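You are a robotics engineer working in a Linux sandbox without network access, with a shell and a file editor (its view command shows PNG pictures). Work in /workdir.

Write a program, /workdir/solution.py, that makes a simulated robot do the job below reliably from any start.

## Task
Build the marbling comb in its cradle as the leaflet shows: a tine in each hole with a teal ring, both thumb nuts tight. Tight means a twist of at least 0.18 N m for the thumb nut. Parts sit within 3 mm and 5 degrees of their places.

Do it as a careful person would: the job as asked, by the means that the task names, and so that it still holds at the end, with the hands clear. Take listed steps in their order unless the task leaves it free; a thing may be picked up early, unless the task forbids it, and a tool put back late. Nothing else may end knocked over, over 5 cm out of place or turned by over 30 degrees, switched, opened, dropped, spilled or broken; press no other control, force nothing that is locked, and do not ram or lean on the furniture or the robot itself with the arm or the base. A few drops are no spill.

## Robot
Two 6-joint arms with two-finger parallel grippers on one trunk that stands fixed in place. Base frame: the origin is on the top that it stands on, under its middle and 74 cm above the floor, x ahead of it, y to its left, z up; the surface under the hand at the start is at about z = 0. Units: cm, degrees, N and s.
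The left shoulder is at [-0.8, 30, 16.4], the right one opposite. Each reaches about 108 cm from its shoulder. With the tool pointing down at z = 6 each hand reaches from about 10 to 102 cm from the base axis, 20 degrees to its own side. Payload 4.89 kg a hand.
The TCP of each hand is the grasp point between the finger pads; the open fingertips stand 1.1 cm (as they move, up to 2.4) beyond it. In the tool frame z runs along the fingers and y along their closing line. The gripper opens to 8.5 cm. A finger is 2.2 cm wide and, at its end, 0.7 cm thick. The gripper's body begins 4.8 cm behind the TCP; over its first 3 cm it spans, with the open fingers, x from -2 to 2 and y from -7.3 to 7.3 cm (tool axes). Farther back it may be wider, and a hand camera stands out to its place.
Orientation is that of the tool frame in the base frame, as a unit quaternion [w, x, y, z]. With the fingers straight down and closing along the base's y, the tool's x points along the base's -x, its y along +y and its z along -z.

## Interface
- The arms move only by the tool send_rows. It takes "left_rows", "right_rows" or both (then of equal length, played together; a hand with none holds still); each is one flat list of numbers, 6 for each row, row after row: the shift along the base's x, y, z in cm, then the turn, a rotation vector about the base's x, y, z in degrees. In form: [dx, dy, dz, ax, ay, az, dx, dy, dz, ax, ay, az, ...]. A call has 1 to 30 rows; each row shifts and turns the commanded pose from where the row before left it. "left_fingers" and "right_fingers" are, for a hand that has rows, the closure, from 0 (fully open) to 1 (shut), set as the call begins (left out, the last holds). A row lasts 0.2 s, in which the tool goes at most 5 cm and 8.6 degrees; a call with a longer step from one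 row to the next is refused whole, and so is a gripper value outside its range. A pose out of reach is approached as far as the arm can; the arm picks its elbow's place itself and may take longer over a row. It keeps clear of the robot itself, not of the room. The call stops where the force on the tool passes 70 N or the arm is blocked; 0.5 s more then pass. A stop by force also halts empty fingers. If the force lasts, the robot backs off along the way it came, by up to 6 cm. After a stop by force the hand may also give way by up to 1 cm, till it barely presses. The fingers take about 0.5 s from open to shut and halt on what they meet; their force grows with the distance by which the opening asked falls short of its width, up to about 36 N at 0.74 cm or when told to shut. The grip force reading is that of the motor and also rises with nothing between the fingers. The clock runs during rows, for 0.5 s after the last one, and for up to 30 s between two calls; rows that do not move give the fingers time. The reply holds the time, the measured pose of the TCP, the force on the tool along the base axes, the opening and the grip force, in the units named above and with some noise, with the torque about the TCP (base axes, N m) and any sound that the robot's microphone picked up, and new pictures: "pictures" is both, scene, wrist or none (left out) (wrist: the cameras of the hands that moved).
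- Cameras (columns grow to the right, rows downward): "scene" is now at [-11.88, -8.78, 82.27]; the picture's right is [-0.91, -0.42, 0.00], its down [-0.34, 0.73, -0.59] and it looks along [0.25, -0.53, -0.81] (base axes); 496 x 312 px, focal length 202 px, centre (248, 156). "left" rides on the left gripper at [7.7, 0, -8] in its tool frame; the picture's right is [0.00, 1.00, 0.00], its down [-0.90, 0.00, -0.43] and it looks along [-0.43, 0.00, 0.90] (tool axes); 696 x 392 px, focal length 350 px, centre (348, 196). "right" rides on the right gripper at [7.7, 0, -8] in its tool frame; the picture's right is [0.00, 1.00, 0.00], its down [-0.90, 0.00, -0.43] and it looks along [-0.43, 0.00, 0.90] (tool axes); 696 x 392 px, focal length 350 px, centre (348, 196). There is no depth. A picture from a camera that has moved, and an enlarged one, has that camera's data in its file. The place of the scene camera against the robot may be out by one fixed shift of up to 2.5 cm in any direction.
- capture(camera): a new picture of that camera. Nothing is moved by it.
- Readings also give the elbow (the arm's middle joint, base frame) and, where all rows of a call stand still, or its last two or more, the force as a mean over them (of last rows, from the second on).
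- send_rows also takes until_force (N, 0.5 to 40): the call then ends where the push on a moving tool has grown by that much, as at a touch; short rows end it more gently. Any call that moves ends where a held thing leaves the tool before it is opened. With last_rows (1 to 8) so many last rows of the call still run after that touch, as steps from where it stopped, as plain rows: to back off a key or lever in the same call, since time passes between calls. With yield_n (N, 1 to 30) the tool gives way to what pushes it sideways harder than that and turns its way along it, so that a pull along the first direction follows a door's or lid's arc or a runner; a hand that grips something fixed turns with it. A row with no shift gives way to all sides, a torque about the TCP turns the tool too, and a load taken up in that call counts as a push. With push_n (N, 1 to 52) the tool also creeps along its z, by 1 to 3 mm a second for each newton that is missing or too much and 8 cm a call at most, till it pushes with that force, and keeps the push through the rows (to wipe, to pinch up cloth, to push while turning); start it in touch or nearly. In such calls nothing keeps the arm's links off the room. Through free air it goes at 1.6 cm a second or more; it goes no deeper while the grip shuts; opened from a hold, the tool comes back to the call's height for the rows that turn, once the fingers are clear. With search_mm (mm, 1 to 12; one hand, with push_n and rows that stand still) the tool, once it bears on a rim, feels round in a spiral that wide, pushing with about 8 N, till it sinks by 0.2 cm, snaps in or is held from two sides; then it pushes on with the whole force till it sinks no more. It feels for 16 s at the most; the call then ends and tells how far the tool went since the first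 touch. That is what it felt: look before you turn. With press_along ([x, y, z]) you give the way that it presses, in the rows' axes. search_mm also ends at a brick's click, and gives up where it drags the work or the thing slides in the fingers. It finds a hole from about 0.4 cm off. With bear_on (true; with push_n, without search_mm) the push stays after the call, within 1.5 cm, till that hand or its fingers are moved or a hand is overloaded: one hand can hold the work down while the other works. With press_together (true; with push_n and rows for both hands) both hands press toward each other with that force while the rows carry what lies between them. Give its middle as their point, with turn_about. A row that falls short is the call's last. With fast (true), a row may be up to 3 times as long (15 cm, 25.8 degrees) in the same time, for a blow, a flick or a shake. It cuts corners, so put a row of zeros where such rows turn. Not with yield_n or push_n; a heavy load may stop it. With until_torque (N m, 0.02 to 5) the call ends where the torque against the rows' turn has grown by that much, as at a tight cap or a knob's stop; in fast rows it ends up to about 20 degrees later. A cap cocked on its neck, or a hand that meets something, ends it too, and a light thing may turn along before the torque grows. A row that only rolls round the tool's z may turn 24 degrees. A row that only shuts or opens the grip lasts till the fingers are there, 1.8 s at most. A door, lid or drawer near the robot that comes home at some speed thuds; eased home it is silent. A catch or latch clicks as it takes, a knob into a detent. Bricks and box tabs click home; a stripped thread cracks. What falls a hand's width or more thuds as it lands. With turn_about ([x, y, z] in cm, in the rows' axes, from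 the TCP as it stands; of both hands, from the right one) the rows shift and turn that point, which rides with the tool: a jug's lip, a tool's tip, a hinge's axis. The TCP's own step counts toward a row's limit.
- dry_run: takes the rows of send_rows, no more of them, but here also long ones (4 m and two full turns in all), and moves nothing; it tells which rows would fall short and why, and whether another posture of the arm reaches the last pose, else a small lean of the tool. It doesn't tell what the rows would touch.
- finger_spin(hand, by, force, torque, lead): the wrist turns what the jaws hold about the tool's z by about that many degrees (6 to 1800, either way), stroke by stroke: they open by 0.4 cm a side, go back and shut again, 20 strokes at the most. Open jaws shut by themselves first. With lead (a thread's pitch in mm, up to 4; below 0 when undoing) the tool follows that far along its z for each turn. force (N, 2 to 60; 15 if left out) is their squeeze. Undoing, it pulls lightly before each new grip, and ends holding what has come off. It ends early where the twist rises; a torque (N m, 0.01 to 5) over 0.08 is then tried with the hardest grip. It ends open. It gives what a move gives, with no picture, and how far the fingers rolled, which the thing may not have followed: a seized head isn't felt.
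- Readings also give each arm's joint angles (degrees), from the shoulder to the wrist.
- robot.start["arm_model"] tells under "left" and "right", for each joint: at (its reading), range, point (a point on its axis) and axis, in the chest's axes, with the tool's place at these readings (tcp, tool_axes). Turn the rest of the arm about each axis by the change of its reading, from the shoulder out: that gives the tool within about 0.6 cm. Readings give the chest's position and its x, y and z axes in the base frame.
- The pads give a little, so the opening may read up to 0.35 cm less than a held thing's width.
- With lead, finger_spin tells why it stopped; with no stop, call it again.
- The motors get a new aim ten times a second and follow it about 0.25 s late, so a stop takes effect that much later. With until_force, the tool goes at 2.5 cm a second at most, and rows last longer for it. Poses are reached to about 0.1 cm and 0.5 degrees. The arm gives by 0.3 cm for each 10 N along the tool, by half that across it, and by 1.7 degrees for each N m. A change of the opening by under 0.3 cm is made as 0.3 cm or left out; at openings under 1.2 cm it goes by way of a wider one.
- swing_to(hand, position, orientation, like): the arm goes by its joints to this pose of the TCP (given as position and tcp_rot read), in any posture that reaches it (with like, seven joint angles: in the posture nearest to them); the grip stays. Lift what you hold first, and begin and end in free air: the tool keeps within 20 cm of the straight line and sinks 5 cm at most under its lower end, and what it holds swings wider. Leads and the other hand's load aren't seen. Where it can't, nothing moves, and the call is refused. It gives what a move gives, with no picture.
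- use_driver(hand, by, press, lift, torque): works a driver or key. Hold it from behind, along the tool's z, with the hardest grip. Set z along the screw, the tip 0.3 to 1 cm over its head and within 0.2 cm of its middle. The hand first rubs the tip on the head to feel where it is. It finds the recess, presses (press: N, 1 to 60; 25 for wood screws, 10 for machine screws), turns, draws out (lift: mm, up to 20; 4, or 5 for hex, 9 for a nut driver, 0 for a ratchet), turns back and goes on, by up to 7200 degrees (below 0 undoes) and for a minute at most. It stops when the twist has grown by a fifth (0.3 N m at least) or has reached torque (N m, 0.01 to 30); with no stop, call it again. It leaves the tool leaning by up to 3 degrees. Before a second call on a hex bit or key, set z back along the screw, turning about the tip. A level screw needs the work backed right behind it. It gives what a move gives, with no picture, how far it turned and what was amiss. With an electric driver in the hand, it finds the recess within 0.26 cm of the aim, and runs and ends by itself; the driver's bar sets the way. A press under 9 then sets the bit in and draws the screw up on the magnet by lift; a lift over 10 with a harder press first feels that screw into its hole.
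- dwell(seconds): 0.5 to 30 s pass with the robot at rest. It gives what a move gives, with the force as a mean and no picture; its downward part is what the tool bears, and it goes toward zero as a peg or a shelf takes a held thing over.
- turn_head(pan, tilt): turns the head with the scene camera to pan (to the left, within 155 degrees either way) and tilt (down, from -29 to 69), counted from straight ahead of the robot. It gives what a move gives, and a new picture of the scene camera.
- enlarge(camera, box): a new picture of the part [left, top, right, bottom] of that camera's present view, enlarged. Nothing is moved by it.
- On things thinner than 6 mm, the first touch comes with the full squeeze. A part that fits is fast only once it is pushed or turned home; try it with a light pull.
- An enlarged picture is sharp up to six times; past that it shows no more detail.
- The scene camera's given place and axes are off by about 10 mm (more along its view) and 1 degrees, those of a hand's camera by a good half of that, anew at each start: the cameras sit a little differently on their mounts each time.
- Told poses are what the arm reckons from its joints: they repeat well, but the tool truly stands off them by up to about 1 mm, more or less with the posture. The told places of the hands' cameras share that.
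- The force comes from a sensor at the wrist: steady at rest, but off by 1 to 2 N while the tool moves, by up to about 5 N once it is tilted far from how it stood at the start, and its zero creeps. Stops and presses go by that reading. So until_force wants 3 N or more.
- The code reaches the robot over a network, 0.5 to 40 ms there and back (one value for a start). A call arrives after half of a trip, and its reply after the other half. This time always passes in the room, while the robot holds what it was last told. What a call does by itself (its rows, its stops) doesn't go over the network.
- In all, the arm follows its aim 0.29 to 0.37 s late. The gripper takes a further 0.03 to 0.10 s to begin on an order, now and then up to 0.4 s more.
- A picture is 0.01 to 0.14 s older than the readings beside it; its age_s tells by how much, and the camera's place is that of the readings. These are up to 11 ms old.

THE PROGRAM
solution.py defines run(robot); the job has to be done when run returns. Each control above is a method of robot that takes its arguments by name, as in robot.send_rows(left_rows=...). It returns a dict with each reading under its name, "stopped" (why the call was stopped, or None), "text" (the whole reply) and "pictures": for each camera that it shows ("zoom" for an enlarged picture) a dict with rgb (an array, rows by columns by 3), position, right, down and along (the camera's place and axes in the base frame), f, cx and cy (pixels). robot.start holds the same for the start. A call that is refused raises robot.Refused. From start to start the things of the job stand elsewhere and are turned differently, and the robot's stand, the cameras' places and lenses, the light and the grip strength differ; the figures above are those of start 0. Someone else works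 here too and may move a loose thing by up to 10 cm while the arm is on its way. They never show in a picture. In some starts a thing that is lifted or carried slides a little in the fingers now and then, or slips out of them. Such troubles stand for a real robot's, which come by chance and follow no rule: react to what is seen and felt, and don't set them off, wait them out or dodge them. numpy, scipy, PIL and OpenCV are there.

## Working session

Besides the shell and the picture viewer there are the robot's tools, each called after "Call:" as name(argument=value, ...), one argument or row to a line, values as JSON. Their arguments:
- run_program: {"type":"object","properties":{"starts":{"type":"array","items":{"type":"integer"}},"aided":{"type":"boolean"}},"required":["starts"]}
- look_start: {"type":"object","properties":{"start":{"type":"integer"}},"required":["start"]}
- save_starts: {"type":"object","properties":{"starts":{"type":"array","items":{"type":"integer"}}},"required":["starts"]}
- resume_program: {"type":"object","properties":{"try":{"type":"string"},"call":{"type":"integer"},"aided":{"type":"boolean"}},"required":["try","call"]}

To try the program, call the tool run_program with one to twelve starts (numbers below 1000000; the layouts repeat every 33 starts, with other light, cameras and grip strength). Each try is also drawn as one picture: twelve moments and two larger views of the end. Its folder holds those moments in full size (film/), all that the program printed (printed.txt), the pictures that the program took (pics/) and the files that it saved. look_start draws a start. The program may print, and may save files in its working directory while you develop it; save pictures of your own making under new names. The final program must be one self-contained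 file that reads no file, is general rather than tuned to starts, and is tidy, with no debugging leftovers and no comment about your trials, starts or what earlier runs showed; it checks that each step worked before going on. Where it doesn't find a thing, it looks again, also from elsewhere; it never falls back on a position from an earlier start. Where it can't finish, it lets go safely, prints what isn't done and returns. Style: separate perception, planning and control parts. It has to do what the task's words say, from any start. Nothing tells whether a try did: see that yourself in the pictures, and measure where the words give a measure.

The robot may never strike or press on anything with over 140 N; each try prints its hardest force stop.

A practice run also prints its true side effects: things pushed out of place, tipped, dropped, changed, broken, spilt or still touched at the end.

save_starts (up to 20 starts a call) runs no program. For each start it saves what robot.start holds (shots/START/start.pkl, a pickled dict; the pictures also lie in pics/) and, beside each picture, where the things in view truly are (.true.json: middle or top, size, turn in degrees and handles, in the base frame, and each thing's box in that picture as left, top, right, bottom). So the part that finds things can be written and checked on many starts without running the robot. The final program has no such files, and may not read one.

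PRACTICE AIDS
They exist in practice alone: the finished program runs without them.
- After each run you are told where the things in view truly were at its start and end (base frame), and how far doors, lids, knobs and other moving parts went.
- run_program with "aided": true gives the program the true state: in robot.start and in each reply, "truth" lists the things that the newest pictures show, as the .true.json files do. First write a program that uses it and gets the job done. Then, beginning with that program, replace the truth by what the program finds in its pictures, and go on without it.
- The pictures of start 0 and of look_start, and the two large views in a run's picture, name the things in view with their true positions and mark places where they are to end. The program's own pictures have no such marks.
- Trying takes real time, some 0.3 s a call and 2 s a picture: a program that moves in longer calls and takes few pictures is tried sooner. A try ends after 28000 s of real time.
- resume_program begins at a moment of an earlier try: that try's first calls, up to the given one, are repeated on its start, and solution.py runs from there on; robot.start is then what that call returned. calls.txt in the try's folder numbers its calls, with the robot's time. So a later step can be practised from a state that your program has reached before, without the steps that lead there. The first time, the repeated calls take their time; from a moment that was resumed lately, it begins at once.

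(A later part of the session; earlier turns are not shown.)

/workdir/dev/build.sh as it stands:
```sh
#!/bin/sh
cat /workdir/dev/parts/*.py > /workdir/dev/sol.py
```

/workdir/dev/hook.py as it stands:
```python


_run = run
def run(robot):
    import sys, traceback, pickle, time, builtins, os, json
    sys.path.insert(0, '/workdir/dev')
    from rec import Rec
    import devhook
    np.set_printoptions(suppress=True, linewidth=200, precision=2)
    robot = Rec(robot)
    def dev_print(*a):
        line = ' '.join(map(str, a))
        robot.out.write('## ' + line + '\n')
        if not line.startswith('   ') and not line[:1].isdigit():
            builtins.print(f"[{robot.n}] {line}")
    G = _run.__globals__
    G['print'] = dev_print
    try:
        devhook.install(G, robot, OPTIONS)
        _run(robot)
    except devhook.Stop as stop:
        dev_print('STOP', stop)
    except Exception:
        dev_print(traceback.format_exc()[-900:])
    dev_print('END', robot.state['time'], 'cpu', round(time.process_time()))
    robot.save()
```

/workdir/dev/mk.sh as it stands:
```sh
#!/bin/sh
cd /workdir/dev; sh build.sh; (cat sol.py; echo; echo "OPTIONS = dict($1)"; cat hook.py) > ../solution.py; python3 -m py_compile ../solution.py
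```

```bash
cd /workdir/dev; sed -n 275,368p parts/70_job.py; cat parts/60_control.py
```

```text
                body.lower(side, shift(z=-1.0) @ drag.tool, 0.6, 3.0)
            body.glide(side, shift(*drag.way) @ body.pose(side), 0.08, until_force=14)
        except Dropped:  # it was only ever under the fingers
            pass
        body.glide(side, shift(z=0.5) @ body.pose(side) @ shift(z=-STAND_OFF), 0.3)
        self.mover.prepare(side, TINE.holds[0].opening)
        self.scout.find(tine, [], tine.middle() + drag.way / 2)
        return True

    def carry(self, part, moves):
        """Makes the first of the moves that the robot can make, and tells whether it went as planned.

        If not, the part is left lying and the world knows where.
        """
        for move in moves:
            if self.approach(part, move):
                break
            self.planner.failed.append((part, move))
        else:
            raise Failure(f"no hand can carry the {part.kind.name}")
        print(f"{self.body.state['time']:.0f} carry", part.kind.name, move.side, part.kind.holds.index(move.hold), round(move.cost, 1), origin(part.pose).round(1), origin(move.seat.pose).round(1))
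        rig, source = Rig(move.side, move.hold.width, move.hold), Seat(part.base, part.local)
        try:
            self.take(part, rig, move.grip)
            self.put(part, rig, move.seat)
            self.let_go(rig)
        except Failure as failure:
            print(f"Trying again, as {failure}.")
            if not isinstance(failure, (Dropped, Moved)):
                self.planner.failed.append((part, move))
            self.recover(part, rig, [move.seat, source])
            return False
        if not self.scout.sits(part, self.body.look(rig.side)):
            self.scout.find(part, [Seat(part.base, part.local)], part.middle())
        return True

    def recover(self, part, rig, seats):
        """Empties the hand and finds the part, which may have fallen into one of the seats."""
        if self.body.holds(rig.side, rig.hold):
            self.put_away(part, rig)
        near = origin(self.body.pose(rig.side))
        self.let_go(rig)
        if part in self.world.things:
            self.scout.search()
            seats, near = [Seat(part.base, part.local)], part.middle()
        self.scout.find(part, seats, near)

    def put_away(self, part, rig):
        """Sets the held part down in a free place on the table, lying at rest or else as it was taken."""
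        near = origin(self.body.pose(rig.side))
        seats = self.planner.table_seats(part, near) + self.planner.table_seats(part, near, [rig.hold.lie])
        for seat in islice((seat for seat in seats if self.planner.puts(rig, seat)), 4):
            try:
                return self.put(part, rig, seat)
            except Dropped:
                return
            except Failure as failure:
                print(f"Trying elsewhere, as {failure}.")
        tool = self.body.pose(rig.side)
        self.body.glide(rig.side, shift(z=-tool[2, 3]) @ tool, 0.1, until_force=5)

    def let_go(self, rig):
        self.body.set_fingers(rig.side, rig.hold.opening)
        self.body.glide(rig.side, self.body.pose(rig.side) @ shift(z=-STAND_OFF), 0.3)

    def approach(self, part, move):
        """Goes to the stand-off over the part, if the robot confirms both ends of the move."""
        side, seat, arm = move.side, move.seat, ARMS[move.side]
        self.mover.prepare(side, move.hold.opening)
        with self.world.supposing(without=[part]):
            places = self.planner.puts(Rig(side, move.hold.width, move.hold, inverse(move.grip)), seat)[:2]
        for tool in [shift(z=fall) @ seat.pose @ turned @ move.grip for turned, fall in places]:
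            route = self.planner.route(self.mover.empty(side), arm.joints(shift(z=seat.depth + HOVER) @ tool))
            if route is not None and self.body.can_follow(side, route, [tool, tool @ shift(z=-STAND_OFF)]):
                tool = part.pose @ move.grip
                return self.mover.go(self.mover.empty(side), arm.joints(tool @ shift(z=-STAND_OFF)),
                                     [tool, shift(z=lift_for(part)) @ tool])
            print("   put not confirmed", route is None, self.body.state["text"][:250])
        return False

    def take(self, part, rig, grip):
        body, side, kind = self.body, rig.side, part.kind
        for back in (5.0, 0.0):
            view = body.look(side)
            self.scout.confirm(part.base or part, view)
            pose = self.scout.as_seen([view], Seat(part.base, part.local), part.pose)
            if kind is TINE and part.base and shows_tine(view, pose, self.scout.others(part)) is False:
                raise Failure("the tine did not show in its holder")
            tool = pose @ grip
            touched = body.glide(side, tool @ shift(z=-back), 0.3, **({} if back else {"until_force": 7}))
            if touched and norm(origin(body.pose(side)) - origin(tool)) > 0.3:
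                raise Failure(f"the fingers met something on their way to the {kind.name}")
        self.scout.examined = None
        body.settle(side, shift(z=0.12) @ body.pose(side) if touched else tool)
# =============================================================================
# Control
# =============================================================================

ROW_SHIFT, ROW_TURN, CALL_ROWS = 4.6, 8.0, 30


class Body:
    """The robot: its latest readings, its cameras, and the moves that it is given."""

    def __init__(self, robot):
        self.robot, self.state = robot, dict(robot.start)
        self.mounts = {side: np.zeros(6) for side in SIDES}  # how far each camera sits off its told place

    def call(self, control, **arguments):
        try:
            reply = getattr(self.robot, control)(**arguments)
        except self.robot.Refused as refusal:
            raise Failure(f"{control} was refused: {refusal}") from refusal
        self.state.update(reply)
        return reply

    # ---- readings ----

    def pose(self, side):
        axes = Rotation.from_quat(np.roll(self.state[side + "_tcp_rot"], -1)).as_matrix()
        return frame(axes, self.state[side + "_position"])

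    def joints(self, side):
        return np.delete(np.array(self.state[side + "_joint angles"], float), 2)

    def opening(self, side):
        return self.state[side + "_opening"]

    def holds(self, side, hold):
        return (abs(self.opening(side) - hold.width + 0.05) < min(0.35, 0.6 * hold.width)
                and self.state[side + "_grip_force"] > 6)

    def wrench(self, side):
        """Force on the tool, and torque about the TCP."""
        return np.array(self.state[side + "_ft_force"], float), np.array(self.state[side + "_ft_torque"], float)

    # ---- cameras ----

    def view(self, side, picture, whole=None):
        arm, other = ARMS[side], OTHER[side]
        links = (HEAD_COLUMN + arm.links(self.joints(side), arm.VISIBLE)[arm.ROOT]
                 + ARMS[other].links(self.joints(other), arm.VISIBLE)
                 + hand_shape(self.opening(other)).moved(self.pose(other)))
        fingers = [box.moved(self.pose(side)) for box in finger_boxes(self.opening(side))]
        picture = dict(picture, position=origin(self.pose(side) @ CAMERA))  # so that pictures and moves agree
        return View(side, picture, self.mounts[side], fingers, links, whole)

    def look(self, side):
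        return self.view(side, self.call("capture", camera=side)["pictures"][side])

    def magnify(self, side, whole, points):
        """An enlarged picture of the part of the whole view that holds the points."""
        pixels = np.clip(whole.project(points), 0, whole.size)
        size = whole.size * np.clip((np.ptp(pixels, axis=0) / whole.size).max() + 0.03, 0.25, 1)
        corner = np.clip((pixels.min(0) + pixels.max(0) - size) / 2, 0, whole.size - size)
        box = [int(value) for value in (*corner, *(corner + size))]
        return self.view(side, self.call("enlarge", camera=side, box=box)["pictures"]["zoom"], whole)

    # ---- moves ----

    def rows(self, side, poses, start=None):
        return step_between(np.concatenate([[self.pose(side) if start is None else start], poses[:-1]]), poses)

    def follow(self, side, poses, opening=None, start=None, **options):
        """Takes the tool through the poses, one for each row; tells whether it was stopped.

        The rows lead on from where the tool is, or from the start that it was last sent to.
        """
        rows = self.rows(side, np.asarray(poses), start)
        if opening is not None:
            options[side + "_fingers"] = float(np.clip(1 - opening / FULL_OPENING, 0, 1))
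        for first in range(0, len(rows), CALL_ROWS):
            options[side + "_rows"] = rows[first:first + CALL_ROWS].ravel().tolist()
            stopped = self.call("send_rows", **options)["stopped"]
            if stopped and "left the tool" in stopped and not opening:
                raise Dropped(f"the part slipped from the {side} hand")
            if stopped:
                return True
        return False

    def set_fingers(self, side, opening):
        self.follow(side, [self.pose(side)], opening)

    def open_to(self, side, opening):
        """Sets the empty fingers; a small change is made by way of a wider opening, or it would be left out."""
        off = abs(self.opening(side) - opening)
        for width in (opening, ) if off > 0.4 else (opening + 1, opening) if off > 0.15 else ():
            self.set_fingers(side, width)

    def glide(self, side, goal, pace=1.0, **options):
        """A straight move at that share of the top speed; tells whether it was stopped."""
        start = self.pose(side)
        return self.follow(side, between(start, goal, eased(effort(step_between(start, goal)) / pace)), **options)

    def settle(self, side, goal, within=0.04):
        """Takes out what is left between the tool and the goal."""
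        for _ in range(3):
            left = step_between(self.pose(side), goal)
            if norm(left[:3]) < within and norm(left[3:]) < 6 * within:
                return
            self.glide(side, goal, 0.5)
        if norm(left[:3]) > 0.5 or norm(left[3:]) > 2:
            raise Failure(f"the {side} hand falls short of its aim")

    def lower(self, side, goal, entry, touch):
        """Goes straight down to the goal or a touch, creeping at the end and at that height over it.

        Gives how far the tool stays short.
        """
        heights = [self.pose(side)[2, 3] - goal[2, 3]]
        while heights[-1] > 0:
            creep = heights[-1] < 0.5 or -0.5 < heights[-1] - entry < 0.6
            heights.append(max(0.0, heights[-1] - (0.1 if creep else 0.3)))
        self.follow(side, shift(z=heights[1:] or [0.0]) @ goal, until_force=touch)
        return self.pose(side)[2, 3] - goal[2, 3]

    def route_poses(self, side, route):
        arm, poses = ARMS[side], []
        for start, end in zip([self.joints(side)] + route, route):
            fine = np.linspace(start, end, 100)
            along = arm.pose(fine)
            spent = np.concatenate([[0], np.cumsum(effort(step_between(along[:-1], along[1:])) + 1e-6)])
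            shares = np.interp(eased(spent[-1]) * spent[-1], spent, np.linspace(0, 1, len(fine)))
            poses.append(arm.pose(start + shares[:, None] * (end - start)))
        return np.concatenate(poses)

    def travel(self, side, route, opening=None):
        poses = self.route_poses(side, route)
        if self.follow(side, np.concatenate([poses, poses[-1:]]), opening):
            raise Failure(f"the {side} arm was stopped on its way")
        if swing(self.joints(side), route[-1]) > 8:
            raise Failure(f"the {side} arm did not arrive")

    def can_follow(self, side, route, then=()):
        """Asks the robot whether it could go along the route, and from there straight through further poses."""
        poses = self.route_poses(side, route)
        picks = np.linspace(len(poses) - 1, 0, min(len(poses), CALL_ROWS - len(then)))[::-1]
        rows = self.rows(side, np.array([*poses[np.round(picks).astype(int)], *then]))
        try:
            return "every row is in reach" in self.call("dry_run", **{side + "_rows": rows.ravel().tolist()})["text"]
        except Failure:
            return False


class Crank:
    """A hand at a nut, that turns about the nut's axis and follows its thread; angles grow clockwise."""

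    def __init__(self, body, stroke, nut, centre):
        self.body, self.side, self.grip, self.arc = body, stroke.side, stroke.grip, stroke.arc
        self.nut, self.centre, self.angle, self.shut = nut, centre, stroke.arc / 2, False
        self.short_arc = min(stroke.arc, FACE)  # that of the strokes in which the twist is felt
        self.idle = np.polynomial.Polynomial([0.0])

    def tool(self, angle):
        return shift(*self.centre, self.nut.pose[2, 3]) @ turn(z=-angle) @ self.grip

    def turn_to(self, angle):
        start, pace = self.angle, 0.6 if self.shut else 1.0
        angles = start + (angle - start) * eased(abs(angle - start) / ROW_TURN / pace)
        sinking = np.minimum(PITCH * (angles - start) / 360, self.nut.local[2, 3] - NUT_DOWN) * self.shut
        try:
            if self.body.follow(self.side, shift(z=-sinking) @ self.tool(angles), start=self.tool(start)):
                raise Failure("the hand was stopped as it turned about the nut")
        except Dropped:  # the nut resists so much that the pads have slid off it
            angle = (90 - yaw_of(self.body.pose(self.side) @ inverse(self.grip))) % 360 - 90
        self.angle, self.nut.local = angle, shift(z=-sinking[-1]) @ self.nut.local

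    def take_hold(self, angle=0.0):
        self.let_go()
        self.turn_to(angle)
        self.body.settle(self.side, self.tool(angle), 0.12)
        self.shut = True
        self.body.set_fingers(self.side, 0)
        if not self.body.holds(self.side, NUT.holds[0]):
            raise Failure("the fingers missed the nut")

    def let_go(self):
        if self.shut:
            self.body.set_fingers(self.side, NUT.holds[0].opening)
            self.shut = False

    def opening(self):
        return self.body.opening(self.side)

    def twist(self):
        """The torque about the nut's axis that the wrist feels."""
        force, torque = self.body.wrench(self.side)
        lever = (origin(self.body.pose(self.side)) - vec(*self.centre, 0)) / 100
        return torque[2] + np.cross(lever, force)[2] - self.idle(self.angle)

    def steps(self, angle, size):
        """Turns to the angle in steps, or till the pads begin to slide off; yields the twist at rest after each."""
        for angle in np.linspace(self.angle, angle, round(abs(angle - self.angle) / size) + 1)[1:]:
            self.turn_to(angle)
            yield self.twist()
            if self.shut and not self.body.holds(self.side, NUT.holds[0]):
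                return

    def tare(self):
        """Learns what the wrist's sensor reads along the short arc with the fingers open."""
        self.let_go()
        self.turn_to(0)
        readings = [(self.angle, twist) for end in (self.short_arc, 0) for twist in self.steps(end, STEP)]
        self.idle = np.polynomial.Polynomial.fit(*np.transpose(readings), 2)
        print("   idle", np.round(readings, 2)[:, 1])


def effort(steps):
    """How many rows each step takes at the top speed."""
    return np.maximum(norm(steps[..., :3]) / ROW_SHIFT, norm(steps[..., 3:]) / ROW_TURN)


def eased(rows):
    """How far along a move of that many full rows each row ends, if it starts and stops gently."""
    for count in range(1, int(rows) + 6):
        order = np.arange(count)
        sizes = np.minimum(1, np.minimum(0.5 * (order + 1), 0.3 * (count - order)))
        if sizes.sum() >= rows:
            break
    return np.cumsum(sizes) / sizes.sum()
```

```bash
cd /workdir/dev && sh mk.sh ""
```

```text
(no output)
```

Call:
run_program(
  starts=[508,509,510,511,512,513,514,515,516,517,518,519],
)

```text
start 508: the program ran to its end; ended at 1596 s after 990 calls; force stops 0; side effects: none; picture: runs/066_start508/film.png
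truly, at the start (base frame, cm): comb spine middle [6.5, -23.7, 2.4], turned -161.0 degrees; comb handle bar middle [31.6, -54.8, 1.8], turned 76.0 degrees; thumb nut middle [9.2, -53.3, 0.7], turned 158.0 degrees; tine holder middle [22.8, -6.3, 1.4], turned -101.0 degrees; comb leaflet middle [52.9, -40.1, 13.3], turned -93.0 degrees; tine holder middle [15.3, -77.6, 1.4], turned -56.0 degrees; short frame bar middle [23.0, 19.1, 0.9], turned -3.0 degrees
truly, at the end (base frame, cm): comb spine middle [20.5, -41.0, 7.2], turned -90.0 degrees; comb handle bar middle [20.6, -41.1, 9.0], turned 90.0 degrees; thumb nut middle [20.5, -51.4, 9.1], turned -32.0 degrees; thumb nut middle [20.5, -30.6, 9.1], turned 132.0 degrees; short frame bar middle [23.0, 27.1, 0.9], turned 3.0 degrees; short frame bar middle [23.0, 19.1, 0.9], turned -3.0 degrees
[46] Trying again, as the fingers missed the thumb nut.
[990] The comb is built and both nuts are tight.
[990] END 1596.1 cpu 90

start 509: the program ran to its end; ended at 1624 s after 1140 calls; force stops 0; side effects: none; picture: runs/066_start509/film.png
truly, at the start (base frame, cm): comb spine middle [21.2, -26.1, 2.4], turned -6.0 degrees; comb tine middle [29.3, -72.9, 3.3], turned -109.0 degrees; comb tine middle [28.0, -76.8, 3.3], turned -109.0 degrees; comb tine middle [26.9, -80.6, 3.3], turned -109.0 degrees; comb handle bar middle [33.1, -54.5, 1.8], turned 87.0 degrees; thumb nut middle [34.3, -13.0, 0.7], turned -15.0 degrees; thumb nut middle [40.4, -71.8, 0.7], turned -74.0 degrees; comb leaflet middle [52.5, -47.0, 13.3], turned -90.0 degrees; walnut bow tie middle [23.0, 4.5, 0.7], turned -6.0 degrees; tine holder middle [17.6, -11.3, 1.4], turned -61.0 degrees; walnut bow tie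 middle [17.5, 4.5, 0.7], turned 4.0 degrees; short frame bar middle [23.0, 14.1, 0.9], turned -3.0 degrees; tine holder middle [28.1, -76.8, 1.4], turned -107.0 degrees
truly, at the end (base frame, cm): comb spine middle [20.5, -46.0, 7.2], turned -90.0 degrees; comb handle bar middle [20.5, -45.9, 9.0], turned 90.0 degrees; thumb nut middle [20.5, -35.6, 9.1], turned -64.0 degrees; thumb nut middle [20.5, -56.4, 9.1], turned -115.0 degrees; frame leaflet middle [51.9, 40.0, 13.3], turned -90.0 degrees; short frame bar middle [23.0, 22.1, 0.9], turned 3.0 degrees; short frame bar middle [23.0, 14.1, 0.9], turned -3.0 degrees
[584] Trying again, as the thumb nut does not go into its place.
[1140] The comb is built and both nuts are tight.
[1140] END 1623.6 cpu 88

start 510: the program ran to its end; ended at 1339 s after 848 calls; force stops 0; side effects: none; picture: runs/066_start510/film.png
truly, at the start (base frame, cm): comb spine middle [30.7, -31.5, 2.4], turned 90.0 degrees; comb tine middle [28.0, -64.8, 3.3], turned -85.0 degrees; comb tine middle [28.4, -68.8, 3.3], turned -85.0 degrees; comb tine middle [28.9, -72.8, 3.3], turned -85.0 degrees; comb handle bar middle [22.5, -55.3, 1.8], turned -170.0 degrees; thumb nut middle [30.0, -15.3, 0.7], turned -131.0 degrees; thumb nut middle [35.7, -63.7, 0.7], turned -166.0 degrees; tine holder middle [28.5, -68.8, 1.4], turned -83.0 degrees; comb leaflet middle [54.9, -29.3, 13.3], turned -81.0 degrees; tine holder middle [21.1, -8.8, 1.4], turned -112.0 degrees
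truly, at the end (base frame, cm): comb spine middle [20.5, -36.0, 7.2], turned 90.0 degrees; comb handle bar middle [20.5, -35.9, 9.0], turned -90.0 degrees; thumb nut middle [20.4, -46.4, 9.1], turned 138.0 degrees; thumb nut middle [20.5, -25.6, 9.1], turned -92.0 degrees; frame leaflet middle [51.9, 50.0, 13.3], turned -90.0 degrees
[449] A step failed, as the left hand falls short of its aim.
[482] A step failed, as the left hand falls short of its aim.
[848] The comb is built and both nuts are tight.
[848] END 1339.2 cpu 56

start 511: the program ran to its end; ended at 1556 s after 1030 calls; force stops 0; side effects: none; picture: runs/066_start511/film.png
truly, at the start (base frame, cm): comb spine middle [20.3, -20.5, 2.4], turned 9.0 degrees; comb tine middle [29.3, -8.1, 3.3], turned -56.0 degrees; comb tine middle [31.4, -11.5, 3.3], turned -56.0 degrees; comb tine middle [13.3, -64.3, 3.3], turned -94.0 degrees; comb tine middle [13.1, -68.3, 3.3], turned -94.0 degrees; comb tine middle [13.0, -72.3, 3.3], turned -94.0 degrees; comb handle bar middle [42.0, -81.6, 1.8], turned 70.0 degrees; thumb nut middle [30.8, -44.1, 0.7], turned -116.0 degrees; thumb nut middle [28.3, -61.2, 0.7], turned -3.0 degrees; tine holder middle [29.2, -8.1, 1.4], turned -58.0 degrees; walnut bow tie middle [34.0, 9.5, 0.7], turned 8.0 degrees; tine holder middle [13.1, -68.3, 1.4], turned -92.0 degrees; walnut bow tie middle [28.5, 9.5, 0.7], turned 3.0 degrees; walnut bow tie middle [23.0, 9.5, 0.7], turned -6.0 degrees; walnut bow tie middle [17.5, 9.5, 0.7], turned 4.0 degrees; short frame bar middle [23.0, 19.1, 0.9], turned -3.0 degrees
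truly, at the end (base frame, cm): comb spine middle [20.5, -41.0, 7.2], turned 90.0 degrees; comb handle bar middle [20.5, -40.9, 9.0], turned 90.0 degrees; thumb nut middle [20.4, -51.4, 9.1], turned 61.0 degrees; thumb nut middle [20.5, -30.6, 9.1], turned 85.0 degrees; frame leaflet middle [51.9, 45.0, 13.3], turned -90.0 degrees; short frame bar middle [23.0, 27.1, 0.9], turned 3.0 degrees; short frame bar middle [23.0, 19.1, 0.9], turned -3.0 degrees
[169] Trying again, as the part slipped from the right hand.
[381] Trying again, as the part slipped from the left hand.
[1030] The comb is built and both nuts are tight.
[1030] END 1555.7 cpu 81

start 512: the program ran to its end; ended at 1468 s after 953 calls; force stops 0; side effects: none; picture: runs/066_start512/film.png
truly, at the start (base frame, cm): comb spine middle [33.3, -32.7, 2.4], turned -114.0 degrees; comb tine middle [31.6, -68.2, 3.3], turned -97.0 degrees; comb tine middle [31.1, -72.2, 3.3], turned -97.0 degrees; comb tine middle [30.8, -76.2, 3.3], turned -97.0 degrees; comb handle bar middle [4.5, -68.2, 1.8], turned -65.0 degrees; thumb nut middle [46.9, -13.8, 0.7], turned -130.0 degrees; thumb nut middle [27.1, -82.4, 0.7], turned -120.0 degrees; comb leaflet middle [53.4, -40.6, 13.3], turned -88.0 degrees; tine holder middle [31.2, -72.2, 1.4], turned -95.0 degrees; short frame bar middle [23.0, 19.1, 0.9], turned -3.0 degrees; tine holder middle [13.5, -4.5, 1.4], turned -129.0 degrees
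truly, at the end (base frame, cm): comb spine middle [20.5, -41.0, 7.2], turned -90.0 degrees; comb handle bar middle [20.6, -41.1, 9.0], turned -90.0 degrees; thumb nut middle [20.5, -51.4, 9.1], turned -167.0 degrees; thumb nut middle [20.5, -30.6, 9.1], turned -170.0 degrees; frame leaflet middle [51.9, 45.0, 13.3], turned -90.0 degrees; short frame bar middle [23.0, 27.1, 0.9], turned 3.0 degrees; short frame bar middle [23.0, 19.1, 0.9], turned -3.0 degrees
[953] The comb is built and both nuts are tight.
[953] END 1467.8 cpu 68

start 513: the program ran to its end; ended at 1957 s after 1283 calls; force stops 0; side effects: none; picture: runs/066_start513/film.png
truly, at the start (base frame, cm): comb spine middle [13.7, -20.2, 2.4], turned 16.0 degrees; comb tine middle [24.8, -69.4, 3.3], turned -75.0 degrees; comb tine middle [25.9, -73.3, 3.3], turned -75.0 degrees; comb tine middle [27.1, -77.1, 3.3], turned -75.0 degrees; comb handle bar middle [25.9, -60.3, 1.8], turned 13.0 degrees; thumb nut middle [30.3, -41.1, 0.7], turned 55.0 degrees; thumb nut middle [17.1, -75.3, 0.7], turned -138.0 degrees; tine holder middle [18.8, -6.4, 1.4], turned -88.0 degrees; tine holder middle [25.9, -73.3, 1.4], turned -73.0 degrees; short frame bar middle [23.0, 19.1, 0.9], turned -3.0 degrees
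truly, at the end (base frame, cm): comb spine middle [20.5, -41.0, 7.2], turned 90.0 degrees; comb handle bar middle [20.6, -41.0, 9.0], turned 90.0 degrees; thumb nut middle [20.5, -30.6, 9.1], turned 90.0 degrees; thumb nut middle [20.5, -51.4, 9.1], turned -141.0 degrees; frame leaflet middle [51.9, 45.0, 13.3], turned -90.0 degrees; short frame bar middle [23.0, 27.1, 0.9], turned 3.0 degrees; short frame bar middle [23.0, 19.1, 0.9], turned -3.0 degrees
[976] A step failed, as a nut does not hold.
[1283] The comb is built and both nuts are tight.
[1283] END 1956.5 cpu 83

start 514: the program ran to its end; ended at 1671 s after 1085 calls; force stops 0; side effects: none; picture: runs/066_start514/film.png
truly, at the start (base frame, cm): comb spine middle [13.9, -27.6, 2.4], turned 2.0 degrees; comb tine middle [38.9, -74.4, 3.3], turned -127.0 degrees; comb tine middle [36.5, -77.6, 3.3], turned -127.0 degrees; comb tine middle [34.3, -80.9, 3.3], turned -127.0 degrees; comb handle bar middle [39.8, -94.3, 1.8], turned 17.0 degrees; thumb nut middle [37.7, -27.0, 0.7], turned 131.0 degrees; thumb nut middle [34.8, -46.1, 0.7], turned 33.0 degrees; comb leaflet middle [52.0, -37.2, 13.3], turned -92.0 degrees; tine holder middle [36.6, -77.7, 1.4], turned -125.0 degrees; walnut bow tie middle [28.5, 4.5, 0.7], turned 3.0 degrees
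truly, at the end (base frame, cm): comb spine middle [20.5, -46.0, 7.2], turned -90.0 degrees; comb handle bar middle [20.5, -46.0, 9.0], turned 90.0 degrees; thumb nut middle [20.5, -35.6, 9.1], turned 136.0 degrees; thumb nut middle [20.5, -56.4, 9.1], turned -9.0 degrees; frame leaflet middle [51.9, 40.0, 13.3], turned -90.0 degrees; walnut bow tie middle [34.0, 4.5, 0.7], turned 8.0 degrees
[1085] The comb is built and both nuts are tight.
[1085] END 1671.3 cpu 78

start 515: the program ran to its end; ended at 573 s after 420 calls; force stops 0; side effects: none; picture: runs/066_start515/film.png
truly, at the start (base frame, cm): comb spine middle [32.4, -43.6, 2.4], turned -102.0 degrees; comb handle bar middle [22.3, -67.4, 1.8], turned 179.0 degrees; thumb nut middle [34.9, -23.5, 0.7], turned -92.0 degrees; thumb nut middle [37.9, -63.6, 0.7], turned -23.0 degrees; tine holder middle [16.2, -78.9, 1.4], turned -112.0 degrees; comb leaflet middle [50.0, -35.6, 13.3], turned -90.0 degrees
truly, at the end (base frame, cm): comb spine middle [20.5, -41.0, 7.2], turned -90.0 degrees; comb tine middle [21.4, -42.5, 4.3], turned 1.0 degrees; comb tine middle [19.6, -33.4, 4.3], turned -75.0 degrees; comb tine middle [21.4, -36.5, 4.3], turned -46.0 degrees; comb tine middle [19.6, -45.4, 4.3], turned 23.0 degrees; comb tine middle [21.4, -48.4, 4.3], turned -82.0 degrees; comb tine middle [19.6, -39.5, 4.3], turned -62.0 degrees; comb handle bar middle [22.3, -67.4, 1.8], turned 179.0 degrees; thumb nut middle [34.9, -23.5, 0.7], turned -92.0 degrees; thumb nut middle [30.0, -28.0, 0.7], turned 7.0 degrees; frame leaflet middle [51.9, 45.0, 13.3], turned -90.0 degrees; walnut bow tie middle [34.0, 9.5, 0.7], turned 8.0 degrees
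[417] A step failed, as no hand can carry the handle bar.
[417] A step failed, as no hand can carry the handle bar.
[417] A step failed, as no hand can carry the handle bar.
[420] Not done: lay the handle bar, start the nuts, tighten the nuts.
[420] END 573.3 cpu 95

start 516: the program ran to its end; ended at 1699 s after 1126 calls; force stops 0; side effects: none; picture: runs/066_start516/film.png
truly, at the start (base frame, cm): comb spine middle [23.5, -18.3, 2.4], turned 179.0 degrees; comb tine middle [33.9, -71.0, 3.3], turned -112.0 degrees; comb tine middle [32.5, -74.8, 3.3], turned -112.0 degrees; comb tine middle [31.1, -78.5, 3.3], turned -112.0 degrees; comb handle bar middle [14.6, -60.2, 1.8], turned -13.0 degrees; thumb nut middle [21.1, -81.8, 0.7], turned 64.0 degrees; comb leaflet middle [48.0, -36.0, 13.3], turned -87.0 degrees; tine holder middle [26.3, -6.6, 1.4], turned -88.0 degrees; tine holder middle [32.5, -74.8, 1.4], turned -110.0 degrees; short frame bar middle [23.0, 19.1, 0.9], turned -3.0 degrees
truly, at the end (base frame, cm): comb spine middle [20.5, -41.0, 7.2], turned -90.0 degrees; comb handle bar middle [20.5, -40.9, 9.0], turned -90.0 degrees; thumb nut middle [20.5, -51.4, 9.1], turned 148.0 degrees; thumb nut middle [20.5, -30.6, 9.1], turned -62.0 degrees; frame leaflet middle [51.9, 45.0, 13.3], turned -90.0 degrees; short frame bar middle [23.0, 27.1, 0.9], turned 3.0 degrees; short frame bar middle [23.0, 19.1, 0.9], turned -3.0 degrees
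[53] Trying again, as the part slipped from the right hand.
[112] Trying again, as the part slipped from the right hand.
[1126] The comb is built and both nuts are tight.
[1126] END 1699.2 cpu 102

start 517: the program ran to its end; ended at 1550 s after 947 calls; force stops 0; side effects: none; picture: runs/066_start517/film.png
truly, at the start (base frame, cm): comb spine middle [33.7, -33.3, 2.4], turned -59.0 degrees; comb handle bar middle [35.1, -75.0, 1.8], turned 69.0 degrees; thumb nut middle [12.6, -9.2, 0.7], turned 84.0 degrees; thumb nut middle [33.6, -51.0, 0.7], turned 31.0 degrees; tine holder middle [32.5, -7.8, 1.4], turned -129.0 degrees; comb leaflet middle [56.4, -37.8, 13.3], turned -90.0 degrees; tine holder middle [16.8, -69.5, 1.4], turned -83.0 degrees
truly, at the end (base frame, cm): comb spine middle [20.5, -41.0, 7.2], turned -90.0 degrees; comb handle bar middle [20.5, -41.0, 9.0], turned -90.0 degrees; thumb nut middle [20.5, -30.6, 9.1], turned 77.0 degrees; thumb nut middle [20.5, -51.4, 9.1], turned 10.0 degrees; frame leaflet middle [51.9, 45.0, 13.3], turned -90.0 degrees
[108] Trying again, as the part slipped from the right hand.
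[947] The comb is built and both nuts are tight.
[947] END 1550.4 cpu 71

start 518: the program ran to its end; ended at 1206 s after 679 calls; force stops 0; side effects: none; picture: runs/066_start518/film.png
truly, at the start (base frame, cm): comb spine middle [32.2, 29.7, 2.4], turned -39.0 degrees; comb handle bar middle [20.6, 9.8, 1.8], turned 16.0 degrees; thumb nut middle [55.8, 34.9, 0.7], turned -155.0 degrees; thumb nut middle [-5.5, 12.0, 0.7], turned -60.0 degrees; comb leaflet middle [40.9, 0.4, 13.3], turned -130.0 degrees; walnut bow tie middle [47.4, 58.0, 0.7], turned -41.0 degrees; short frame bar middle [58.1, 60.9, 0.9], turned -48.0 degrees; walnut bow tie middle [51.3, 54.1, 0.7], turned -51.0 degrees; short frame bar middle [63.7, 66.6, 0.9], turned -42.0 degrees; walnut bow tie middle [55.2, 50.2, 0.7], turned -42.0 degrees; walnut bow tie middle [59.0, 46.3, 0.7], turned -37.0 degrees; tine holder middle [37.6, 44.4, 1.4], turned -123.0 degrees
truly, at the end (base frame, cm): comb spine middle [13.8, 20.2, 7.2], turned 45.0 degrees; comb handle bar middle [13.7, 20.2, 9.0], turned -135.0 degrees; thumb nut middle [6.4, 12.8, 9.1], turned 33.0 degrees; thumb nut middle [21.2, 27.5, 9.1], turned -155.0 degrees; comb leaflet middle [40.9, 0.4, 13.3], turned -130.0 degrees
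[679] The comb is built and both nuts are tight.
[679] END 1205.5 cpu 57

start 519: the program ran to its end; ended at 1683 s after 1121 calls; force stops 0; side effects: none; picture: runs/066_start519/film.png
truly, at the start (base frame, cm): comb spine middle [20.8, -18.0, 2.4], turned 159.0 degrees; comb handle bar middle [17.9, -63.8, 1.8], turned 2.0 degrees; thumb nut middle [44.5, -13.6, 0.7], turned 128.0 degrees; tine holder middle [15.8, -78.2, 1.4], turned -111.0 degrees
truly, at the end (base frame, cm): comb spine middle [20.5, -41.0, 7.2], turned -90.0 degrees; comb handle bar middle [20.5, -41.0, 9.0], turned -90.0 degrees; thumb nut middle [20.5, -30.6, 9.1], turned 37.0 degrees; thumb nut middle [20.5, -51.4, 9.1], turned -68.0 degrees; frame leaflet middle [51.9, 45.0, 13.3], turned -90.0 degrees; short frame bar middle [23.0, 19.1, 0.9], turned -3.0 degrees
[432] Trying again, as the tine does not go into its place.
[1121] The comb is built and both nuts are tight.
[1121] END 1682.9 cpu 84
```

```bash
cd /workdir/dev; grep '^##' ../runs/066_start515/trace.txt | grep -vE 'held|base|tine\?|refit|mount' | cut -c1-260 | head -70; echo; grep -B14 -A6 'falls short' ../runs/066_start510/trace.txt | cut -c1-200
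```

```text
## 87 carry thumb nut right 0 5.5 [ 38.  -63.6   0. ] [ 30. -28.   0.]
##    lowered 0.0 0.0 -0.01 [ 0.4 -0.6  0.4]
##    lies [ 0.05 -0.01 -0.   -0.    0.   -0.  ]
## 118 carry tine right 0 10.3 [ 14.8 -82.6   0.4] [ 29.4 -13.4   0.1]
##    lowered 0.0 0.0 0.02 [-0.1 -1.   3. ]
##    tine shown [0.   0.29 0.09 0.   0.  ]
##    lies False
##    lead [ 34.5 -15.2   0.7] 0.9
##    tine shown [1.   1.   0.01 0.   0.99]
##    tine shown [1.   0.97 0.01 0.   0.96]
##    laid 0.99 80 0.97 83 False 0.97 1.0
##    located [ 34.36 -15.37   0.74] 83.5
## 185 carry tine right 1 9.5 [ 29.8 -12.7   0.1] [ 20.7 -24.    0.1]
##    tine shown [1. 1. 0. 0. 1.]
##    tine shown [1. 1. 0. 0. 1.]
##    lowered 0.0 0.0 -0.0 [ 0.2 -0.8  1.6]
##    tine shown [1. 1. 0. 0. 1.]
##    lies [-0.03  0.3  -0.    0.   -0.    0.79]
## 221 carry tine right 0 10.2 [ 16.2 -78.9   0.4] [ 29.4 -13.4   0.1]
##    lowered 0.0 0.0 -0.01 [-0.2 -1.1  3.4]
##    tine shown [1. 1. 0. 0. 1.]
##    lies [-0.02  0.06 -0.    0.   -0.    1.26]
## 260 carry tine right 0 11.4 [ 17.7 -75.2   0.4] [ 27.4 -38.6   0.1]
##    lowered 0.0 0.0 0.03 [ 2.  -0.3 -0.4]
##    tine shown [1.   1.   0.   0.11 0.57]
##    lies [-0.29 -0.    0.    0.   -0.    0.05]
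## 303 carry spine left 0 3.1 [ 32.4 -43.6   0. ] [ 20.5 -41.    4.8]
##    lowered 0.0 0.0 0.06 [0.3 2.  2.6]
##    seated 1.0 0.85 [-0.01 -0.    0.01 -0.18 -0.06 -0.12] [-0.03 -0.    0.04  0.01 -0.   -0.02]
## 338 carry tine left 0 0.6 [ 25.7 -18.3   0.4] [ 21.4 -36.5   1.4]
##    lowered 0.0 0.0 0.01 [-0.5  0.8  0.1]
## 369 carry tine left 0 0.7 [ 23.5 -14.9   0.4] [ 19.6 -33.5   1.4]
##    lowered 0.0 0.0 0.07 [-0.1  0.4  0.2]
## 402 carry tine left 0 0.8 [ 21.4 -11.6   0.4] [ 21.4 -42.5   1.4]
##    lowered 0.0 0.0 0.03 [-0.3  1.3 -0.1]
## 439 carry tine left 0 3.6 [ 27.1 -38.6   0.1] [ 19.6 -45.5   1.4]
##    tine shown [1.   1.   0.   0.   0.86]
##    tine shown [1.   1.   0.   0.   0.82]
##    lowered 0.0 0.0 -0.01 [0.6 1.5 0.2]
## 475 carry tine left 0 3.7 [ 20.7 -23.7   0.1] [ 19.6 -39.5   1.4]
##    tine shown [1.   0.98 0.   0.   0.93]
##    tine shown [1. 1. 0. 0. 1.]
##    lowered 0.0 0.0 0.02 [0.3 2.  0.3]
## 518 carry tine right 0 4.1 [ 29.4 -13.4   0.1] [ 21.4 -48.5   1.4]
##    tine shown [1.   1.   0.   0.   0.93]
##    tine shown [1.   1.   0.   0.   0.79]
##    lowered 0.0 0.0 3.39 [ 1.6 -1.1  0.4]
##    lowered 0.16 0.0 2.04 [ 1.4 -1.1  1.2]
## A step failed, as no hand can carry the handle bar.
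## A step failed, as no hand can carry the handle bar.
## A step failed, as no hand can carry the handle bar.
## Not done: lay the handle bar, start the nuts, tighten the nuts.
## END 573.3 cpu 95

438 677.6 send_rows l n9 d[-0.03 1.85 8.88 -0.15 0.31 -0.11]  p[20.53 -23.38 20.22] F[0.4 -0.7 -0.6] T[0.09 0.07 -0.05] o3.85 g0.0 
439 677.6 dry_run
440 680.6 send_rows l n7 d[1.36 -19.49 -0.01 -9.84 2.01 -22.07]  p[21.93 -42.86 20.14] F[0.1 -1.2 -0.9] T[0.11 0.07 -0.03] o3.85 g0.1 
## 681 screw left 90.0 6.9
441 680.6 capture
442 680.6 enlarge
##    nut 1.0 [ 0.1   0.13  0.07 -0.11  0.04 -0.  ]
443 685.0 send_rows l n9 d[-1.23 -2.99 -8.27 -0.3 -0.3 -0.42] {'until_force': 8} p[20.69 -45.88 11.9] F[0.4 -2.1 -0.8] T[0.22 0.1 -0.06] o3.85 g0.0 
444 687.0 send_rows l n8 d[-0.34 0.0 0.0 -0.0 0.0 45.0]  p[20.38 -45.88 11.95] F[1.6 -0.9 -0.7] T[0.09 0.22 -0.11] o3.85 g0.0 
445 688.5 send_rows l n4 d[-0.02 0.03 -0.08 -0.08 0.03 5.67]  p[20.39 -45.88 11.95] F[1.4 -0.9 -0.8] T[0.07 0.2 -0.09] o3.85 g0.2 
446 689.9 send_rows l n4 d[-0.03 0.03 -0.08 -0.08 0.03 5.67]  p[20.39 -45.88 11.95] F[1.4 -0.8 -0.8] T[0.05 0.19 -0.1] o3.85 g0.0 
447 691.3 send_rows l n4 d[-0.03 0.03 -0.08 -0.08 0.03 5.67]  p[20.39 -45.88 11.95] F[1.5 -0.8 -0.7] T[0.07 0.21 -0.11] o3.85 g0.1 
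448 693.3 send_rows l n7 d[0.31 0.03 0.0 -0.07 0.08 -39.24]  p[20.67 -45.81 11.96] F[0.1 -1.5 -0.9] T[0.14 0.05 -0.06] o3.85 g0.0 
449 695.8 send_rows l n9 d[1.32 3.07 8.33 0.07 0.24 -0.28]  p[22.0 -42.74 20.25] F[-0.2 -2.0 -1.4] T[0.19 0.01 -0.04] o3.85 g0.0 
## A step failed, as the left hand falls short of its aim.
450 695.8 dry_run
451 697.7 send_rows l n2 d[-0.11 -0.13 -0.04 0.1 0.31 0.12]  p[21.93 -42.8 20.25] F[0.4 -1.6 -0.9] T[0.15 0.1 -0.07] o3.85 g0.1 
## 698 screw left 90.0 6.9
452 697.7 capture
453 697.7 enlarge
##    nut 1.0 [ 0.12  0.15  0.07 -0.11  0.04 -0.  ]
--
469 737.4 send_rows l n1 d[0.0 0.0 0.0 0.0 0.0 0.0] {'left_fingers': 1.0} p[20.38 -45.84 11.94] F[-1.6 -3.5 0.0] T[0.16 0.11 -0.05] o2.41 g26.8 
470 742.2 send_rows l n21 d[0.59 -0.24 -0.03 -0.0 -0.0 -90.0]  p[21.06 -46.12 11.91] F[0.1 -7.8 -0.2] T[0.01 0.13 0.0] o2.41 g26.8 
471 743.7 send_rows l n1 d[0.0 0.0 0.0 0.0 0.0 0.0] {'left_fingers': 0.55} p[21.06 -46.14 11.9] F[0.9 -1.0 0.1] T[0.13 0.14 -0.04] o3.85 g0.0 
472 746.9 send_rows l n13 d[-0.59 0.24 0.0 0.0 0.0 90.0]  p[20.47 -45.79 11.88] F[0.8 -0.9 -1.1] T[0.05 0.1 -0.05] o3.85 g0.0 
473 747.7 send_rows l n1 d[-0.1 -0.05 -0.11 -0.2 0.21 0.28]  p[20.35 -45.86 11.72] F[0.6 -1.0 -0.6] T[0.09 0.1 -0.04] o3.85 g0.0 
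474 748.7 send_rows l n1 d[0.0 0.0 0.0 0.0 0.0 0.0] {'left_fingers': 1.0} p[20.32 -45.88 11.76] F[-0.4 -2.3 -0.3] T[0.11 0.11 -0.05] o2.41 g26.9 
475 753.6 send_rows l n21 d[0.59 -0.24 -0.03 -0.0 -0.0 -90.0]  p[20.99 -46.13 11.75] F[0.6 -6.0 0.0] T[0.15 0.06 -0.02] o2.41 g26.8 
476 755.4 send_rows l n1 d[0.0 0.0 0.0 0.0 0.0 0.0] {'left_fingers': 0.55} p[20.96 -46.14 11.73] F[0.2 -0.7 -0.3] T[0.09 0.07 -0.02] o3.85 g0.1 
477 758.5 send_rows l n13 d[-0.59 0.24 0.0 0.0 0.0 90.0]  p[20.42 -45.82 11.73] F[1.3 -0.9 -0.6] T[0.09 0.2 -0.07] o3.85 g0.1 
478 759.7 send_rows l n3 d[-0.05 -0.02 0.02 0.3 -0.17 5.15]  p[20.42 -45.82 11.75] F[1.6 -1.0 -0.6] T[0.1 0.22 -0.09] o3.85 g0.1 
479 760.9 send_rows l n3 d[-0.05 -0.02 -0.0 0.3 -0.14 5.3]  p[20.42 -45.82 11.75] F[1.3 -0.9 -0.5] T[0.09 0.19 -0.07] o3.85 g0.1 
480 762.1 send_rows l n3 d[-0.05 -0.02 -0.0 0.3 -0.14 5.3]  p[20.42 -45.82 11.75] F[1.4 -0.8 -0.5] T[0.08 0.21 -0.08] o3.85 g0.0 
481 764.2 send_rows l n7 d[0.3 -0.02 0.0 0.22 -0.25 -39.7]  p[20.69 -45.83 11.78] F[0.0 -2.1 -0.6] T[0.24 0.05 -0.05] o3.85 g0.0 
482 766.6 send_rows l n9 d[1.32 3.11 8.31 0.25 0.28 0.12]  p[22.06 -42.65 20.05] F[0.5 -2.1 -0.5] T[0.24 0.1 -0.08] o3.85 g0.0 
## A step failed, as the left hand falls short of its aim.
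483 766.6 dry_run
##    no way False left hand would fall short: row 6, 7 (row 6: the arm would meet the other arm; short by 0.1 cm and 12.0 degrees; another posture of the arm reaches the last pose)
484 766.6 dry_run
485 769.6 send_rows l n6 d[2.3 0.18 -0.69 -8.56 5.73 -22.39]  p[24.29 -42.49 19.45] F[0.6 -2.2 -0.2] T[0.23 0.11 -0.14] o3.85 g0.0 
## 770 screw left 45.0 7.4
486 769.6 capture
```

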